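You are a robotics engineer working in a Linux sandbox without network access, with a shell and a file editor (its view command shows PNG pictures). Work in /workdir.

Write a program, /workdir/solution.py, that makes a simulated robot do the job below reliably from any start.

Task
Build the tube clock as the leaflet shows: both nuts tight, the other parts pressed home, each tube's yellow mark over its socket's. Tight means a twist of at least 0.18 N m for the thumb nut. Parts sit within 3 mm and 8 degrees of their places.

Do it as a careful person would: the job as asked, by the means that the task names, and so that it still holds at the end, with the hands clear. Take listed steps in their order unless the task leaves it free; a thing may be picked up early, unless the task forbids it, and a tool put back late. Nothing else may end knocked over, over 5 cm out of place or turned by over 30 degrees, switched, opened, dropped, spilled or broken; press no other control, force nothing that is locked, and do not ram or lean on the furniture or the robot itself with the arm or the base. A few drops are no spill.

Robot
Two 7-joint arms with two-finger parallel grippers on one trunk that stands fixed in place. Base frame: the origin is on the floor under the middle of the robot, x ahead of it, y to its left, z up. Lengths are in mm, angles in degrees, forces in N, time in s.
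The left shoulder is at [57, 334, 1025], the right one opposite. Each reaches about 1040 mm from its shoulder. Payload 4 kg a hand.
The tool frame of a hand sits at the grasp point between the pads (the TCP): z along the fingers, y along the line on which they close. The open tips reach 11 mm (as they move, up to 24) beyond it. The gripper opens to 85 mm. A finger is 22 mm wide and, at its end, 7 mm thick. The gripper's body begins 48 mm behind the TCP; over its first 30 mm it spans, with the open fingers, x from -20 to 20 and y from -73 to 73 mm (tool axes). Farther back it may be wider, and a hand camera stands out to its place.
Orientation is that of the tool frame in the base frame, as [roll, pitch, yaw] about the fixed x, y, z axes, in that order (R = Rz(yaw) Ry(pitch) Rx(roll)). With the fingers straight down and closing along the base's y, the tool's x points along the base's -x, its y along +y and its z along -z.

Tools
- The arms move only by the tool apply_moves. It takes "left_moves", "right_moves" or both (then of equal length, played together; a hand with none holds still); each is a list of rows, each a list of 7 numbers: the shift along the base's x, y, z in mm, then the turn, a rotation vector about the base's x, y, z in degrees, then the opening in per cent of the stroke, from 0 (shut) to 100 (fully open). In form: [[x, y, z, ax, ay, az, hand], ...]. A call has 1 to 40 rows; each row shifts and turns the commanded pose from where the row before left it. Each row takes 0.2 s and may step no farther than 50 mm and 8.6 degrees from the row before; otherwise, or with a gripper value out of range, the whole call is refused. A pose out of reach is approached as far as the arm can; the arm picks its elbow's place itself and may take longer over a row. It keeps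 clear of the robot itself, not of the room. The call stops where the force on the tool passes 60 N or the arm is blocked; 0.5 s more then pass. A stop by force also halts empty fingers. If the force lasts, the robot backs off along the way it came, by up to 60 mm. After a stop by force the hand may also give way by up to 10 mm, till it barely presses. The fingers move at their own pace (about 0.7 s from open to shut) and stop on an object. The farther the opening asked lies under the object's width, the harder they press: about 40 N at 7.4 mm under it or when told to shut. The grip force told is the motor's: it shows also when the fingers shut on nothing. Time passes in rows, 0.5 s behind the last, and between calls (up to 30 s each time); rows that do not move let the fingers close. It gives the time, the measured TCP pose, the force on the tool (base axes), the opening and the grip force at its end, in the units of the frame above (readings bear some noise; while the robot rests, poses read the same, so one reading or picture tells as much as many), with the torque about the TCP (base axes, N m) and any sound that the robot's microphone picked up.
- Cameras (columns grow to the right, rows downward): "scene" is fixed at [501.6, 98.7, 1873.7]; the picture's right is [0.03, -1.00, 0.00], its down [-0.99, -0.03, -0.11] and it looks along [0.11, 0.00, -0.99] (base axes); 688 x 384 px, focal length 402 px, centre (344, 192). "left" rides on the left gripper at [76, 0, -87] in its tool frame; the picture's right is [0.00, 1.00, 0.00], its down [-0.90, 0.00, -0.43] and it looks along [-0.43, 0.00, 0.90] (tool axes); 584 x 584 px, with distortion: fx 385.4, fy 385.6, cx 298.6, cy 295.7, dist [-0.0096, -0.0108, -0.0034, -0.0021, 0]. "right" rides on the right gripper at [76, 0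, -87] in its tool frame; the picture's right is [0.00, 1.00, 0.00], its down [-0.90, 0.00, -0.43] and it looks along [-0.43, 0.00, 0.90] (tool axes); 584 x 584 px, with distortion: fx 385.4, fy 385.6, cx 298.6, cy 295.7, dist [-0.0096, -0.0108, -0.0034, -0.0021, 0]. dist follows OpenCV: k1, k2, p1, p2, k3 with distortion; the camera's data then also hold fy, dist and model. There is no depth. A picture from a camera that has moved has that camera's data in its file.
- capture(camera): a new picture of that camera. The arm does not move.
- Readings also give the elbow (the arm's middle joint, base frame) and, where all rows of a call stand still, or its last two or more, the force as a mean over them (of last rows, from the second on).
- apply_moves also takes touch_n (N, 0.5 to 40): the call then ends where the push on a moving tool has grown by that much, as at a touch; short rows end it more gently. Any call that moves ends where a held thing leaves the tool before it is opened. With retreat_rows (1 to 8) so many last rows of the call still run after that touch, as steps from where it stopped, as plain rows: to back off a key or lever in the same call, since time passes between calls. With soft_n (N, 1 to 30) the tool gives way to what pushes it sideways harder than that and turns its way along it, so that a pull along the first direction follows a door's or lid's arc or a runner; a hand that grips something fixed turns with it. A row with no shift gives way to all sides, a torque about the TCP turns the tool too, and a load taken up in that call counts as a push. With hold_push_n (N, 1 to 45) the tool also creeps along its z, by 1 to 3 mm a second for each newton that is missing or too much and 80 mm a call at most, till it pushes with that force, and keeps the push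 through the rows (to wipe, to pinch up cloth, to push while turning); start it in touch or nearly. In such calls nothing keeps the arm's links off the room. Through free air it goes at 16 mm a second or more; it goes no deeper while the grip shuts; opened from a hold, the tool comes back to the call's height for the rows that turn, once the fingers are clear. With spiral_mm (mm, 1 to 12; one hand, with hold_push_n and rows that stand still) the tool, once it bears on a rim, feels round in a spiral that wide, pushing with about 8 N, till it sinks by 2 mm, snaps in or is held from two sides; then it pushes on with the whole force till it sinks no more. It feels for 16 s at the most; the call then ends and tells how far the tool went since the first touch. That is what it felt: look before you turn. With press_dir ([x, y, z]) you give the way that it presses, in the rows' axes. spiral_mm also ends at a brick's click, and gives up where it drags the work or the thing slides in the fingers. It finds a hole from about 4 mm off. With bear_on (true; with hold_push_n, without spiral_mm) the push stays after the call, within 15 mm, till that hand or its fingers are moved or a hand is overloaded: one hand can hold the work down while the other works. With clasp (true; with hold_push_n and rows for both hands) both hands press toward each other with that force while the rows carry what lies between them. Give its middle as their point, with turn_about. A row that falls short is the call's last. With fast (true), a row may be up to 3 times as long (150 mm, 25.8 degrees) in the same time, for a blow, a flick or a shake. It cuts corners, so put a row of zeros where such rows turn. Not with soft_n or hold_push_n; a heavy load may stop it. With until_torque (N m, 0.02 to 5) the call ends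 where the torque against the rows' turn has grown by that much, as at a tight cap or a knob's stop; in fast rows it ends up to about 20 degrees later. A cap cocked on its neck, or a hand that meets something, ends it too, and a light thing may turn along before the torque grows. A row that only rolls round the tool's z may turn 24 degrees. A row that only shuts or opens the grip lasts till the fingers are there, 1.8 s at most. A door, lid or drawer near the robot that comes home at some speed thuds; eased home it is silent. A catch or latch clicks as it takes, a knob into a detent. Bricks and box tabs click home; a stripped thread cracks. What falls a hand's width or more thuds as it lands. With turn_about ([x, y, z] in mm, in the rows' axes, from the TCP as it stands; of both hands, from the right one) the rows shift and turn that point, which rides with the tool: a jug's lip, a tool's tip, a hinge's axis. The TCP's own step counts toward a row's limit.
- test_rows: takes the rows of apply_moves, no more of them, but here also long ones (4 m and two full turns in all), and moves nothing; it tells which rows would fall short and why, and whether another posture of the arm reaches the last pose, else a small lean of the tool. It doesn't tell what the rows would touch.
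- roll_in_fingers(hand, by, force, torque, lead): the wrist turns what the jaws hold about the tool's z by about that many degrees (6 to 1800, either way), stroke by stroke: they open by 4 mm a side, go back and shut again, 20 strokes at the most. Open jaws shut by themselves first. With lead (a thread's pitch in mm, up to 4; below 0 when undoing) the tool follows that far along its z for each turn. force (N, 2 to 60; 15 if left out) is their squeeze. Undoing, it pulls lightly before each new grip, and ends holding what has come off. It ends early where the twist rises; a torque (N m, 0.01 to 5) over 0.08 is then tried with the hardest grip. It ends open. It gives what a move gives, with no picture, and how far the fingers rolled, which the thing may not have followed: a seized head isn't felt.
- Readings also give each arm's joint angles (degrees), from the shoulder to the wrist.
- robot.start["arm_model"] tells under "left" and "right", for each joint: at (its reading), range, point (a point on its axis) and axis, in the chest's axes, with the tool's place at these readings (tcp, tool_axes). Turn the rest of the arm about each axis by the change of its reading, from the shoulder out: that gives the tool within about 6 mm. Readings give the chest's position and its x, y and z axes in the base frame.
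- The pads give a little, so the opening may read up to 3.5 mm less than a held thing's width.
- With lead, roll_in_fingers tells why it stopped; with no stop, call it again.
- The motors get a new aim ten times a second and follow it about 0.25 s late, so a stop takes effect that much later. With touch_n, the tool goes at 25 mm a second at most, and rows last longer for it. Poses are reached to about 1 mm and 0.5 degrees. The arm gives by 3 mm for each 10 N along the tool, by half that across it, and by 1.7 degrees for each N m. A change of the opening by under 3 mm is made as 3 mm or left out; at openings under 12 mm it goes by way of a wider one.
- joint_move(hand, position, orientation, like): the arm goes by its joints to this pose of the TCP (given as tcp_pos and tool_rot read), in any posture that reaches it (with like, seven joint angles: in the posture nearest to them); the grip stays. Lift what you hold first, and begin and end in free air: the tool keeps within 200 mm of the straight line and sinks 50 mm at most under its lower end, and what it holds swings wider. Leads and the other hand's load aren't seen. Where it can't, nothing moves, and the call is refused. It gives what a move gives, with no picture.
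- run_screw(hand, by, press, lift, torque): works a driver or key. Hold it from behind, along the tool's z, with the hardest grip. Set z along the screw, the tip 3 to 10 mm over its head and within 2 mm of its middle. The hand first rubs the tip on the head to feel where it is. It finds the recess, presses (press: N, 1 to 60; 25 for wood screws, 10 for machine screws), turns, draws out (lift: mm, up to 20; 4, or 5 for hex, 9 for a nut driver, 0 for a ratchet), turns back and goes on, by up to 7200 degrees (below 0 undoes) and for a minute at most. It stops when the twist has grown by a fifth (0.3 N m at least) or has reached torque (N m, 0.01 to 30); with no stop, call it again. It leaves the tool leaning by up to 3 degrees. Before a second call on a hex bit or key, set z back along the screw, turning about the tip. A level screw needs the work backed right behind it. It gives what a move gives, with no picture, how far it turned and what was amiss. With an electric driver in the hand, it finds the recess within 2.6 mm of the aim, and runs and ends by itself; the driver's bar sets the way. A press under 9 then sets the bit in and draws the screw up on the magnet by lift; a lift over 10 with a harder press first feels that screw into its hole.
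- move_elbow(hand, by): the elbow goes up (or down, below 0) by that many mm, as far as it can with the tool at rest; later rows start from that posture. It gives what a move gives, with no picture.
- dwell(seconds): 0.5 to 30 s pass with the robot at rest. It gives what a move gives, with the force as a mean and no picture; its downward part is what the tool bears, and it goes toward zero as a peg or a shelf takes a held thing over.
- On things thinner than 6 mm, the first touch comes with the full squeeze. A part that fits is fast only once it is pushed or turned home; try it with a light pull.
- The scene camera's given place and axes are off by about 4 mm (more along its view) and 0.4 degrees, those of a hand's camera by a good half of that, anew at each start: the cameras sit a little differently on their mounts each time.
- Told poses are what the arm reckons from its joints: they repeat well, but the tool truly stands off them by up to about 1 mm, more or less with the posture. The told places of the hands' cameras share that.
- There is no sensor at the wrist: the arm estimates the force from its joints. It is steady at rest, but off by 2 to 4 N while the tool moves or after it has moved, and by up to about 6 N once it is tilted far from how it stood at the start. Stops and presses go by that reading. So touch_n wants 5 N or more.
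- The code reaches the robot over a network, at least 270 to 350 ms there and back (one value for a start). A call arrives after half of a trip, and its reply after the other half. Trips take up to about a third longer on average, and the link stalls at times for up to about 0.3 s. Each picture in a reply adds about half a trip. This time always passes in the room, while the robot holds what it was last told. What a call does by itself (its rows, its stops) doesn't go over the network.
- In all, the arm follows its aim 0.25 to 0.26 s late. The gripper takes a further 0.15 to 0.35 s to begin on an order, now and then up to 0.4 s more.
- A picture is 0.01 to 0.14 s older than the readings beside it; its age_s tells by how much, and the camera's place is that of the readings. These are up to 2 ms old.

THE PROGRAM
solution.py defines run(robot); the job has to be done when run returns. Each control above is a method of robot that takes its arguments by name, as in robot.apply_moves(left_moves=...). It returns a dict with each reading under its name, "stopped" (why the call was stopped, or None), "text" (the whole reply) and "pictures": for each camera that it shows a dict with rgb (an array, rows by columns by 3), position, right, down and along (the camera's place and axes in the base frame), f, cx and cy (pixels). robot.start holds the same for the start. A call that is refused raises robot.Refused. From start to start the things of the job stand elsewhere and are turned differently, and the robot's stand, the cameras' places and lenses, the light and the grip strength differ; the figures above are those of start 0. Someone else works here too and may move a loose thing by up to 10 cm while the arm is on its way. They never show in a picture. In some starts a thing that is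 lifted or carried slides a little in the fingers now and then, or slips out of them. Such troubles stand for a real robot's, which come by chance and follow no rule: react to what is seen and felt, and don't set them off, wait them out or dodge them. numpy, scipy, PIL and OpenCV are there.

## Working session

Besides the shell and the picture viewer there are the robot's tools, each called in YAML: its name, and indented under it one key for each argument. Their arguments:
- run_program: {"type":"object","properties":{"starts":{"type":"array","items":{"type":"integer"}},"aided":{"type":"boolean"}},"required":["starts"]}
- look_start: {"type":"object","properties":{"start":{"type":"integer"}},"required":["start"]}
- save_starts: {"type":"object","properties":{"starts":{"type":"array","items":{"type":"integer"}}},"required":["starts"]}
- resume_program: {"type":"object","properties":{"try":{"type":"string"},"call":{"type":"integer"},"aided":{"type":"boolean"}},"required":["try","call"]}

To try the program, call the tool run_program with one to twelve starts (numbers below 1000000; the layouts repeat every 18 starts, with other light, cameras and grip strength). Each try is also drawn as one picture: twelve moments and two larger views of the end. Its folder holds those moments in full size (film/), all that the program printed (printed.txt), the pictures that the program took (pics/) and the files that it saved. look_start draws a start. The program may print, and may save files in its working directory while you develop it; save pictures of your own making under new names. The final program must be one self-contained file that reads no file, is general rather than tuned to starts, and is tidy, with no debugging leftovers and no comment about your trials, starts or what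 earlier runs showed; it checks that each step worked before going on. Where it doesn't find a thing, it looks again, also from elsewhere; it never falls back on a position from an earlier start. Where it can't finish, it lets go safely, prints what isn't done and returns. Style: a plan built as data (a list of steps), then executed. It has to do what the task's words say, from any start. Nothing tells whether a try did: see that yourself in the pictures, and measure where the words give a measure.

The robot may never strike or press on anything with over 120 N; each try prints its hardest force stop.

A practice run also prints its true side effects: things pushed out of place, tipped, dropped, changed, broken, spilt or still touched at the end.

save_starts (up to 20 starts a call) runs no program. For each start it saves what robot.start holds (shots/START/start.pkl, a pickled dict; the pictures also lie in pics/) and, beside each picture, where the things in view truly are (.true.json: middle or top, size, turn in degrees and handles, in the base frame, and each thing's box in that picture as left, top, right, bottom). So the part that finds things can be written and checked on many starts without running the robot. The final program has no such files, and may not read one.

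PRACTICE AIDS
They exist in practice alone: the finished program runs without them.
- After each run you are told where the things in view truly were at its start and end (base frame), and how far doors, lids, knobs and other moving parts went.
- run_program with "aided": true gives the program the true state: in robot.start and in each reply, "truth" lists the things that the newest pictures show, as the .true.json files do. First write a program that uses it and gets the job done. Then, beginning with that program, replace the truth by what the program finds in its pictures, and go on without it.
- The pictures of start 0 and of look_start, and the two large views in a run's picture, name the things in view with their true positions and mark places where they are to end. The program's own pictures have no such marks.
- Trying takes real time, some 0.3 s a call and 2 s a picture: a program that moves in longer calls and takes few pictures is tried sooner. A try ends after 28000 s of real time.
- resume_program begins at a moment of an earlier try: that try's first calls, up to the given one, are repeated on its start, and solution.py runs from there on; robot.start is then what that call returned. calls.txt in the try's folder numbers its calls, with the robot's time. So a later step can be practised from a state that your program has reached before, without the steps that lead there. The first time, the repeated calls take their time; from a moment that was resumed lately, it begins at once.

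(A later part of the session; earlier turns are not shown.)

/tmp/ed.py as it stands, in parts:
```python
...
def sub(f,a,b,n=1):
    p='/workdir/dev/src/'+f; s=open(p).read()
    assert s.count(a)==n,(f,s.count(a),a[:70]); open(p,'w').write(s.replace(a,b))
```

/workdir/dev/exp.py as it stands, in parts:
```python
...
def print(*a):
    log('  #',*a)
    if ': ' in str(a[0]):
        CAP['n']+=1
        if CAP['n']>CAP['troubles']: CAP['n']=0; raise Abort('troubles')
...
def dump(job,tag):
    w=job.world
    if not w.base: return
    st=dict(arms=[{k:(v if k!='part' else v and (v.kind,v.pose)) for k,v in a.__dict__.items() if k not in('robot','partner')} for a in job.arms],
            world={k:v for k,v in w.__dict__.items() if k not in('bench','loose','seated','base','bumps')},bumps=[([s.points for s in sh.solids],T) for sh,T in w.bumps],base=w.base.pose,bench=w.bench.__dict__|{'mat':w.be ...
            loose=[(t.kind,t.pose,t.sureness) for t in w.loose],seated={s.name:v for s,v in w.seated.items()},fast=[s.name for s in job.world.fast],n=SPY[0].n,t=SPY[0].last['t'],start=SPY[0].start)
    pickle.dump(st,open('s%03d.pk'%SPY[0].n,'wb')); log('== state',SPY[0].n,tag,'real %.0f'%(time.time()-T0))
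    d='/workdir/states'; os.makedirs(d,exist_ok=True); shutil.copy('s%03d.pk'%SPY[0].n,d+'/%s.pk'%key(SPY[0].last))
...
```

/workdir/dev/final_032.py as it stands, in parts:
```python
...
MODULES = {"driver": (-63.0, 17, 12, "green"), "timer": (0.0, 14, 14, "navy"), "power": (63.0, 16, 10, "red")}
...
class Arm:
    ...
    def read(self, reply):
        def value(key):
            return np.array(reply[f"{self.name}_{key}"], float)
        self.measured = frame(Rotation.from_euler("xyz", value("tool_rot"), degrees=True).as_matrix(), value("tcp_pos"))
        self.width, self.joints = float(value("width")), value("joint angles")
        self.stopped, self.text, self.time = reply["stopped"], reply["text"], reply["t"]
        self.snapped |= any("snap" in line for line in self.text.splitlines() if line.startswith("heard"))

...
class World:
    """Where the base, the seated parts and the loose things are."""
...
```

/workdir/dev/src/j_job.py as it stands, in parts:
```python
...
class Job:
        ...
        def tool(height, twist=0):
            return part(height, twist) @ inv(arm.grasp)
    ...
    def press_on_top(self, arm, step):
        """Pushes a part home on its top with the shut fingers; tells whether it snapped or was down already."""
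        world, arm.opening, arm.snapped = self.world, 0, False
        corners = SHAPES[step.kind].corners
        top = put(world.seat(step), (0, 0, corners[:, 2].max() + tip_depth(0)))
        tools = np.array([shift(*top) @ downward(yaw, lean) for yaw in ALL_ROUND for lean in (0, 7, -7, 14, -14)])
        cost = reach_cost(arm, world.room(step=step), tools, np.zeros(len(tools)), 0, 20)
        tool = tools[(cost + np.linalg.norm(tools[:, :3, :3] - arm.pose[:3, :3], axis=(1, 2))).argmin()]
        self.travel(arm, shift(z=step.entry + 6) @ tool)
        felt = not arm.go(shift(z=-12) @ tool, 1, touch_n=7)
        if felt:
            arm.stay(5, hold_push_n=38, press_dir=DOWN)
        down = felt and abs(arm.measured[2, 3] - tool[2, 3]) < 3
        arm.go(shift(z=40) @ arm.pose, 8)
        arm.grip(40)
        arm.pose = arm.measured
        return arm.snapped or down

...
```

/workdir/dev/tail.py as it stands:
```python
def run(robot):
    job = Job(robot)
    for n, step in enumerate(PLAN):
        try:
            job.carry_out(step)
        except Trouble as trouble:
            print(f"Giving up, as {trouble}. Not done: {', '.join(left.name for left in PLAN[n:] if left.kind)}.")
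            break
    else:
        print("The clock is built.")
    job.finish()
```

run_program:
  starts: [5,23,0,2]
  aided: true

```text
start 5: the program ran to its end; ended at 364 s after 167 calls; force stops 0; side effects: none; picture: runs/033_start5/film.png
truly, at the start (base frame, mm): cover plate middle [767.0, -220.0, 776.0], turned -90.0 degrees; driver module middle [583.0, -3.0, 770.0], turned 46.0 degrees; timer module middle [674.0, -140.0, 769.0], turned -106.0 degrees; power module middle [655.0, -384.0, 759.0], turned 25.0 degrees; thumb nut middle [560.0, -274.0, 769.0], turned -137.0 degrees; setting knob middle [636.0, -261.0, 770.0], turned 139.0 degrees; colon lamp middle [612.0, 264.0, 793.0], turned -90.0 degrees; thumb nut middle [574.0, -155.0, 769.0], turned 25.0 degrees; setting knob middle [626.0, -187.0, 770.0], turned 70.0 degrees; colon lamp middle [682.0, 264.0, 793.0], turned -90.0 degrees; number tube middle [790.0, 305.0, 772.0], turned -149.0 degrees; number tube middle [715.0, 296.0, 772.0], turned 3.0 degrees; number tube middle [822.0, 196.0, 767.0], turned -8.0 degrees; number tube middle [740.0, 238.0, 772.0], turned 5.0 degrees; number tube middle [584.0, 136.0, 772.0], turned -105.0 degrees; number tube middle [809.0, 476.0, 766.0], turned 39.0 degrees
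truly, at the end (base frame, mm): cover plate middle [767.0, -220.0, 776.0], turned -90.0 degrees; driver module middle [583.0, -3.0, 770.0], turned 46.0 degrees; timer module middle [674.0, -140.0, 769.0], turned -106.0 degrees; power module middle [655.0, -384.0, 759.0], turned 25.0 degrees; thumb nut middle [560.0, -274.0, 769.0], turned -137.0 degrees; setting knob middle [636.0, -261.0, 770.0], turned 139.0 degrees; thumb nut middle [574.0, -155.0, 769.0], turned 25.0 degrees; setting knob middle [739.0, 81.0, 835.0], turned 118.0 degrees; colon lamp middle [682.0, 264.0, 793.0], turned -90.0 degrees; number tube middle [790.0, 305.0, 772.0], turned -149.0 degrees; number tube middle [715.0, 296.0, 772.0], turned 3.0 degrees; number tube middle [681.0, 152.0, 829.0], turned -89.0 degrees; number tube middle [740.0, 238.0, 772.0], turned 5.0 degrees; number tube middle [584.0, 136.0, 772.0], turned -105.0 degrees; number tube middle [809.0, 476.0, 766.0], turned 39.0 degrees; blue press top middle [681.0, -443.0, 850.0], turned to 0.0 degrees (shut 0.0, open 20.0)
truly, parts that move: blue press top turns from 0 (shut) to 20 (open) degrees: 0 at the start, 0 to 0 on the way, 0 at the end
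['shove ok', 'knob ok', 'knob again ok'] real 823

start 23: the program ran to its end; ended at 385 s after 166 calls; force stops 0; side effects: none; picture: runs/033_start23/film.png
truly, at the start (base frame, mm): cover plate middle [767.0, -220.0, 776.0], turned -90.0 degrees; driver module middle [583.0, -3.0, 770.0], turned 46.0 degrees; timer module middle [674.0, -140.0, 769.0], turned -106.0 degrees; power module middle [655.0, -384.0, 759.0], turned 25.0 degrees; thumb nut middle [560.0, -274.0, 769.0], turned -137.0 degrees; setting knob middle [636.0, -261.0, 770.0], turned 140.0 degrees; colon lamp middle [612.0, 264.0, 793.0], turned -90.0 degrees; thumb nut middle [574.0, -155.0, 769.0], turned 26.0 degrees; setting knob middle [626.0, -187.0, 770.0], turned 70.0 degrees; colon lamp middle [682.0, 264.0, 793.0], turned -90.0 degrees; number tube middle [790.0, 305.0, 772.0], turned -149.0 degrees; number tube middle [715.0, 296.0, 772.0], turned 3.0 degrees; number tube middle [822.0, 196.0, 767.0], turned -8.0 degrees; number tube middle [740.0, 238.0, 772.0], turned 5.0 degrees; number tube middle [584.0, 136.0, 772.0], turned -105.0 degrees; number tube middle [809.0, 476.0, 766.0], turned 39.0 degrees
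truly, at the end (base frame, mm): cover plate middle [767.0, -220.0, 776.0], turned -90.0 degrees; driver module middle [583.0, -3.0, 770.0], turned 46.0 degrees; timer module middle [674.0, -140.0, 769.0], turned -106.0 degrees; power module middle [655.0, -384.0, 759.0], turned 25.0 degrees; thumb nut middle [560.0, -274.0, 769.0], turned -137.0 degrees; setting knob middle [636.0, -261.0, 770.0], turned 139.0 degrees; colon lamp middle [612.0, 264.0, 793.0], turned -90.0 degrees; thumb nut middle [574.0, -155.0, 769.0], turned 25.0 degrees; setting knob middle [740.0, 81.0, 835.0], turned 115.0 degrees; colon lamp middle [682.0, 264.0, 793.0], turned -90.0 degrees; number tube middle [790.0, 305.0, 772.0], turned -149.0 degrees; number tube middle [715.0, 296.0, 772.0], turned 3.0 degrees; number tube middle [683.0, 153.0, 829.0], turned -88.0 degrees; number tube middle [740.0, 238.0, 772.0], turned 5.0 degrees; number tube middle [584.0, 136.0, 772.0], turned -105.0 degrees; number tube middle [809.0, 476.0, 766.0], turned 38.0 degrees
['shove ok', 'knob ok', 'knob again ok'] real 850

start 0: the program ran to its end; ended at 618 s after 281 calls; force stops 0; side effects: none; picture: runs/033_start0/film.png
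truly, at the start (base frame, mm): cover plate middle [717.0, -220.0, 776.0], turned -90.0 degrees; driver module middle [610.0, -171.0, 770.0], turned -132.0 degrees; timer module middle [796.0, -26.0, 757.0], turned 5.0 degrees; power module middle [535.0, -155.0, 773.0], turned 156.0 degrees; thumb nut middle [544.0, -87.0, 769.0], turned 25.0 degrees; setting knob middle [532.0, -237.0, 770.0], turned 96.0 degrees; colon lamp middle [562.0, 264.0, 793.0], turned -90.0 degrees; thumb nut middle [660.0, -343.0, 769.0], turned 175.0 degrees; setting knob middle [593.0, -112.0, 770.0], turned 140.0 degrees; colon lamp middle [632.0, 264.0, 793.0], turned -90.0 degrees; number tube middle [554.0, 184.0, 772.0], turned -118.0 degrees; number tube middle [674.0, 384.0, 772.0], turned -175.0 degrees; number tube middle [733.0, 382.0, 772.0], turned -148.0 degrees; number tube middle [749.0, 223.0, 772.0], turned 175.0 degrees; number tube middle [632.0, 529.0, 760.0], turned 58.0 degrees; number tube middle [791.0, 179.0, 766.0], turned -3.0 degrees
truly, at the end (base frame, mm): cover plate middle [717.0, -220.0, 776.0], turned -90.0 degrees; driver module middle [689.0, 114.0, 802.0], turned -90.0 degrees; timer module middle [796.0, -26.0, 757.0], turned 5.0 degrees; power module middle [535.0, -155.0, 773.0], turned 156.0 degrees; thumb nut middle [544.0, -87.0, 769.0], turned 25.0 degrees; setting knob middle [532.0, -237.0, 770.0], turned 96.0 degrees; thumb nut middle [660.0, -343.0, 769.0], turned 175.0 degrees; setting knob middle [593.0, -112.0, 770.0], turned 140.0 degrees; number tube middle [554.0, 184.0, 772.0], turned -118.0 degrees; number tube middle [674.0, 384.0, 772.0], turned -175.0 degrees; number tube middle [733.0, 382.0, 772.0], turned -148.0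 degrees; number tube middle [749.0, 223.0, 772.0], turned 175.0 degrees; number tube middle [631.0, -51.0, 829.0], turned -91.0 degrees; number tube middle [791.0, 179.0, 766.0], turned -3.0 degrees; blue press top middle [631.0, -443.0, 850.0], turned to 0.0 degrees (shut 0.0, open 20.0); gel bottle cap middle [631.0, -443.0, 836.0], turned 154.0 degrees
truly, parts that move: blue press top turns from 0 (shut) to 20 (open) degrees: 0 at the start, 0 to 0 on the way, 0 at the end
['module ok', 'module again ok', 'lamp ok', 'lamp again ok', 'tube ok', 'tube again PicklingError("Can\'t pickle <class \'<run_path>.Step\'>: import of module \'<run_pa'] real 1344

start 2: the program ran to its end; ended at 546 s after 245 calls; force stops 0; side effects: none; picture: runs/033_start2/film.png
truly, at the start (base frame, mm): cover plate middle [717.0, -170.0, 776.0], turned -90.0 degrees; driver module middle [541.0, 107.0, 770.0], turned 162.0 degrees; timer module middle [599.0, -142.0, 769.0], turned 137.0 degrees; power module middle [612.0, -292.0, 773.0], turned -23.0 degrees; thumb nut middle [504.0, -71.0, 769.0], turned 109.0 degrees; setting knob middle [659.0, -207.0, 770.0], turned 18.0 degrees; colon lamp middle [562.0, 314.0, 793.0], turned -90.0 degrees; thumb nut middle [567.0, 41.0, 769.0], turned 118.0 degrees; setting knob middle [590.0, -212.0, 770.0], turned -4.0 degrees; colon lamp middle [632.0, 314.0, 793.0], turned -90.0 degrees; number tube middle [732.0, 440.0, 772.0], turned -141.0 degrees; number tube middle [522.0, 490.0, 772.0], turned -57.0 degrees; number tube middle [597.0, 256.0, 772.0], turned -135.0 degrees; number tube middle [663.0, 572.0, 760.0], turned 141.0 degrees; number tube middle [747.0, 296.0, 772.0], turned -34.0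 degrees; number tube middle [594.0, 516.0, 770.0], turned 114.0 degrees
truly, at the end (base frame, mm): cover plate middle [717.0, -170.0, 776.0], turned -90.0 degrees; driver module middle [688.0, 164.0, 803.0], turned -90.0 degrees; timer module middle [599.0, -142.0, 769.0], turned 137.0 degrees; power module middle [612.0, -292.0, 773.0], turned -23.0 degrees; thumb nut middle [504.0, -71.0, 769.0], turned 109.0 degrees; setting knob middle [659.0, -207.0, 770.0], turned 18.0 degrees; colon lamp middle [562.0, 314.0, 793.0], turned -90.0 degrees; thumb nut middle [567.0, 41.0, 769.0], turned 118.0 degrees; setting knob middle [590.0, -212.0, 770.0], turned -4.0 degrees; number tube middle [732.0, 440.0, 772.0], turned -141.0 degrees; number tube middle [522.0, 490.0, 772.0], turned -57.0 degrees; number tube middle [597.0, 256.0, 772.0], turned -135.0 degrees; number tube middle [631.0, -2.0, 829.0], turned -90.0 degrees; number tube middle [747.0, 296.0, 772.0], turned -34.0 degrees; number tube middle [594.0, 517.0, 769.0], turned 114.0 degrees; blue press top middle [631.0, -393.0, 850.0], turned to 0.0 degrees (shut 0.0, open 20.0)
truly, parts that move: blue press top turns from 0 (shut) to 20 (open) degrees: 0 at the start, 0 to 0 on the way, 0 at the end
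['module ok', 'module again ok', 'lamp ok', 'lamp again ok', 'tube ok', 'tube again ok'] real 1152
```

```bash
cd /workdir && python3 dev/build.py; for n in 5 0 2; do echo "#### $n"; grep -E "=====|  # |hold_push_n=38|snap|Error" runs/033_start$n/log.txt | cut -c1-150; done; echo; awk '/===== shove/{f=1} f{print; n++} n>32{exit}' runs/033_start5/log.txt | cut -c1-170
```

```text
unused def press
unused def lay
unused def screw
124081 2304 lines; longest 130 prints 3
#### 5
===== shove
  # touch [-0.3 -0.3  0.3  0.1  0.   0.2]
  # confirm [-0.2 -0.3  0.8  0.1  0.2  0.1] 0.62 0.0 56.0 False
104 apply l hold_push_n=38 press_dir=[0, 0, -1] [684.6, 151.2, 887.2] F [-6.5, 2.4, 34.2] M [0.26, 0.37, -0.13] w 0.0 16 J [-36, 49, 31, 79, 135] t 23
    > heard: snap
  # confirm [-0.6  0.   0.3  0.1 -0.7  0.1] 0.62 0.0 34.0 True
===== knob
  # touch [ 0.  -0.1  2.1  0.1 -0.4  0.1]
  # confirm [ 0.1 -0.   1.6 -0.1 -0.3 -0.1] 0.85 False
138 apply l hold_push_n=38 press_dir=[0, 0, -1] [738.8, 80.5, 867.5] F [-9.6, 5.4, 31.7] M [0.1, 0.88, -0.08] w 0.0 16 J [-8, 34, 10, 76, -24] t 308
    > heard: snap
  # confirm [-0.1 -0.   0.3 -0.2 -0.1 -0. ] 0.83 True
===== knob again
  # 348 s, knob 1: the knob doesn't come away
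  # confirm [-0.2  0.   0.2 -0.1 -0.  -0. ] 0.83 True
#### 0
===== module
  # touch [ 0.8 -0.5  2.4 -0.   0.1  0. ]
  # confirm [ 0.2 -0.8  2.1 -1.4 -0.3  0.2] 0.92 False
88 apply l hold_push_n=38 press_dir=[0, 0, -1] [687.8, 110.3, 831.8] F [-12.8, 5.5, 35.4] M [-0.38, 0.35, 0.0] w 0.0 29 J [-47, 47, 43, 78, 53] t 198
  # confirm [-1.1 -1.2  0.3  1.7  0.1 -0.4] 0.75 True
===== module again
  # touch [ 0.3 -0.2  8.2  0.3  0.1  0.2]
  # spiral [0.7 0.9 3.2 0.7 0.6 0.1]
  # confirm [ 0.1  0.4  1.7  0.5 -0.4 -0.2] 0.85 False
132 apply l hold_push_n=38 press_dir=[0, 0, -1] [688.9, 111.3, 829.7] F [-12.7, 5.2, 34.3] M [0.0, 0.31, 0.04] w 0.0 30 J [-14, 42, 19, 78, -119] t 29
    > heard: snap
  # confirm [-0.2 -0.2  0.6  2.3  0.5 -0.1] 0.72 True
===== lamp
  # touch [ 0.8  0.8  1.2  0.2  0.1 -0.2]
  # confirm [0.  0.3 0.8 0.6 0.3 0.1] 1.1 False
164 apply l hold_push_n=38 press_dir=[0, 0, -1] [632.8, 91.7, 870.0] F [-9.1, 4.6, 35.2] M [-0.11, 0.12, 0.16] w 0.0 30 J [-17, 61, 14, 68, -121] t 35
    > heard: snap
  # confirm [ 0.3 -0.1 -0.8  0.1  0.2  0. ] 0.94 True
===== lamp again
  # 403 s, lamp 1: the lamp doesn't come away
  # confirm [ 0.4  0.3 -0.2  0.8 -0.3  0. ] 0.98 True
===== tube
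  # touch [-1.1  1.1  5.8  0.3 -0.1  0.1]
  # spiral [-0.8  0.4  1.2  0.6  0.2  0.1]
  # confirm [-0.4  0.2  1.   0.1  0.4 -0.2] 0.72 -3.0 45.0 False
235 apply r hold_push_n=38 press_dir=[0, 0, -1] [633.2, -50.9, 887.1] F [-7.8, -5.4, 33.6] M [-0.13, 0.22, 0.13] w 0.0 29 J [-6, 54, 4, 72, 107] t 516
    > heard: snap
  # confirm [-1.1 -0.2  0.7 -0.  -0.6 -0.9] 0.57 -1.0 34.0 True
===== tube again
_pickle.PicklingError: Can't pickle <class '<run_path>.Step'>: import of module '<run_path>' failed
#### 2
===== module
  # touch [ 1.  -0.4  2.8  0.1 -0.2 -0.1]
  # confirm [ 0.2 -0.2  2.3 -0.8  0.1 -0.2] 0.93 False
63 apply l hold_push_n=38 press_dir=[0, 0, -1] [689.4, 162.0, 833.6] F [-11.5, 5.4, 35.0] M [-0.21, 0.88, -0.09] w 0.0 32 J [-50, 52, 45, 77, 54] t 14
  # confirm [-0.4 -0.9  0.9  1.1  0.2  0.1] 0.73 True
===== module again
  # touch [ 0.9  0.5  3.   0.7 -0.4 -0.3]
  # confirm [ 0.3  0.   1.9  0.8 -0.1 -0.3] 0.9 False
102 apply l hold_push_n=38 press_dir=[0, 0, -1] [689.1, 162.2, 833.4] F [-14.3, 4.6, 35.4] M [-0.03, 0.58, -0.17] w 0.0 32 J [-19, 52, 17, 70, -113] t
  # confirm [0.1 0.3 2.3 2.  0.1 0.1] 0.7 True
===== lamp
  # touch [ 1.  -0.2  1.6  0.  -0.4 -0.1]
  # confirm [ 0.4 -0.3  1.1  0.1 -0.9 -0.2] 1.02 False
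134 apply l hold_push_n=38 press_dir=[0, 0, -1] [634.1, 143.0, 871.6] F [-6.7, 3.0, 36.1] M [0.19, 0.38, -0.05] w 0.0 32 J [-39, 65, 33, 71, -38] t 28
    > heard: snap
  # confirm [ 0.5  0.8  0.5  0.5 -0.2  0. ] 1.03 True
===== lamp again
  # 329 s, lamp 1: the lamp doesn't come away
  # confirm [ 0.5  0.6  0.3  0.8 -0.5 -0. ] 0.92 True
===== tube
  # 349 s, tube 6: the tube isn't where it was
  # touch [-0.7  0.2 -0.   0.   0.2  0.1]
  # confirm [-0.3  0.2  0.9  0.2  0.5 -0.2] 0.76 -2.0 49.0 False
215 apply r hold_push_n=38 press_dir=[0, 0, -1] [632.9, -1.0, 887.3] F [-6.6, -6.8, 34.1] M [0.07, 0.38, -0.16] w 0.0 32 J [3, 46, -3, 77, 106] t 463
    > heard: snap
  # confirm [-1.  -0.1  0.6  0.  -0.5  0.1] 0.6 0.0 35.0 True
===== tube again
  # 524 s, tube 6: the tube doesn't come away
  # confirm [-1.3 -0.2  0.7  0.  -0.5  0.3] 0.59 0.0 35.0 True

===== shove
  pick 22.2 left tilt 13 w 20.2 gape 16.0 flaw 0.0 0s
36 apply l [760.8, 151.9, 902.8] F [1.0, -1.6, 1.3] w 85.1 0 J [-6, 58, 13, 53, -24] t 83
38 apply l [761.6, 237.9, 902.7] F [1.4, -0.6, 0.3] w 85.1 0 J [-10, 64, 14, 50, -17] t 85
  locate 39 tube 135 [-0.2  0.3 -1.8  2.5 -3.9 -2.8] 0.59 err [ 0.2 -1.  -3. ] tilt 111/106 yaw -8.0/43 4s
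  pick 22.4 left tilt 14 w 20.2 gape 16.0 flaw 0.2 0s
  pick 22.4 left tilt 14 w 20.2 gape 16.0 flaw 0.0 0s
  pick 18.3 left tilt 29 w 18.0 gape 16.0 flaw 0.2 0s
  pick 12.1 left tilt 19 w 20.2 gape 16.0 flaw 0.0 0s
  pick 18.6 left tilt 29 w 18.0 gape 16.0 flaw 0.2 0s
  pick 7.4 left tilt 19 w 20.2 gape 10.0 flaw 0.2 0s
40 apply l [779.5, 235.6, 813.2] F [1.2, -0.9, 1.6] w 0.0 19 J [-3, 56, 6, 51, -42] t 95
41 apply l touch_n=8 [780.1, 235.6, 788.2] F [1.4, -1.4, 3.1] M [0.23, 0.42, 0.18] w 0.0 20 J [-2, 56, 6, 48, -42] t 96
42 apply l touch_n=10 [825.4, 157.9, 787.2] F [1.5, 0.2, 1.3] M [-0.06, 0.35, -0.08] w 0.0 20 J [-1, 31, 5, 63, -46] t 101
43 apply l [823.7, 161.3, 788.6] F [1.4, -0.8, 0.0] w 0.0 19 J [-1, 32, 5, 62, -46] t 102
44 apply l [823.5, 161.2, 833.5] F [0.9, 0.3, 0.2] w 0.0 20 J [-1, 29, 5, 67, -45] t 104
45 apply l [807.1, 74.5, 902.3] F [0.5, 1.4, 0.9] w 85.1 0 J [-2, 31, 10, 68, -24] t 107
47 apply l [806.8, 161.9, 902.6] F [0.7, -0.1, 1.5] w 85.1 0 J [-4, 44, 9, 60, -18] t 109
  locate 48 tube 135 [-14.6  43.5 -13.9  67.9 -58.8   6.3] 0.82 err [0.6 0.1 0.3] tilt 91/90 yaw -101.0/-112 4s
  pick 21.6 left tilt 30 w 18.0 gape 6.0 flaw 1.0 0s
49 apply l [824.5, 186.6, 882.4] F [1.0, -0.5, 1.6] w 63.2 0 J [-16, 60, 11, 38, 6] t 116
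  locate 50 tube 8 [ -0.1   0.1   0.4 -61.6  22.5   1.1] 0.79 err [0.7 0.9 0.3] tilt 91/90 yaw -101.0/71 0s
  pick 21.4 left tilt 30 w 18.0 gape 6.0 flaw 1.0 0s
51 apply l [859.0, 174.0, 881.4] F [1.5, -1.5, 1.4] w 63.2 0 J [-15, 48, 11, 43, 6] t 119
  locate 52 tube 8 [ -1.    0.2  -0.6  38.9 -13.7  -0. ] 0.82 err [-0.3  1.2 -0.1] tilt 91/90 yaw -101.0/71 0s
  pick 21.7 left tilt 30 w 18.0 gape 6.0 flaw 1.0 0s
53 apply l [856.6, 174.1, 880.9] F [2.7, -1.3, 2.6] w 24.3 0 J [-15, 49, 11, 43, 5] t 122
54 apply l touch_n=8 [855.7, 174.1, 776.9] F [1.7, -2.4, 2.8] M [0.24, 0.45, 0.04] w 24.3 0 J [-14, 53, 11, 32, 5] t 127
55 apply l [855.7, 174.2, 778.0] F [1.1, -1.9, 1.6] w 18.4 26 J [-14, 53, 11, 32, 5] t 128
56 apply l [856.4, 173.9, 807.9] F [1.3, -1.2, -0.8] w 18.4 26 J [-14, 52, 11, 35, 5] t 130
  grasp [57] [ 0.4 -0.   0.4 -7.8 -0.1 -4.5] 0.26 err [-0.6  0.4 -1. ] tilt 91/90 yaw -99.0/71 0s
  move pass
58 apply l [642.2, 65.6, 879.7] F [1.3, -0.1, -1.0] w 18.4 26 J [-16, 63, -36, 68, -86] t 138
```

```bash
cd /workdir && python3 - <<'EOF'
exec(open('/tmp/ed.py').read())
sub('j_job.py','''        down = felt and abs(arm.measured[2, 3] - tool[2, 3]) < 3
''','''        down = felt and step.kind not in MODULES and abs(arm.measured[2, 3] - tool[2, 3]) < 3
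''')
sub('j_job.py','''tells whether it snapped or was down already."""''','''tells whether it snapped, or (a round one) was down already."""''')
EOF
sed -i "s/not in('bench','loose','seated','base','bumps')/not in('bench','loose','seated','base','bumps','fast')/" dev/exp.py
python3 dev/build.py && cp solution.py dev/final_034.py && diff dev/final_032.py solution.py | grep -c '^[<>]'; python3 -c "
import ast,sys
exec(open('/workdir/solution.py').read()); print('loads')"; awk 'length>130' solution.py; nproc
```

```text
unused def press
unused def lay
unused def screw
124125 2304 lines; longest 130 prints 3
101
loads
2
```

```bash
cd /workdir && for n in 73 75 76 78 79 80; do echo "## $n"; cat runs/032_start$n/printed.txt; done
```

```text
## 73
The clock is built.
## 75
106 s, driver module: the driver isn't in the right hand as it should be
500 s, thumb nut 1: the nut isn't in the right hand as it should be
1266 s, tube 1: the tube isn't where it was
1362 s, tube 1: the tube has shifted in the fingers
The clock is built.
## 76
260 s, cover plate: the plate isn't in the right hand as it should be
603 s, thumb nut 2: the nut isn't in the right hand as it should be
1388 s, tube 4: the tube isn't in the left hand as it should be
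1412 s, tube 4: the tube isn't where it was
The clock is built.
## 78
950 s, knob 2: the knob isn't where it was
1727 s, tube 5: the tube has shifted in the fingers
The clock is built.
## 79
189 s, timer module: the fingers missed the timer
790 s, thumb nut 2: the nut isn't in the right hand as it should be
1343 s, tube 2: the tube isn't where it was
The clock is built.
## 80
The clock is built.
```

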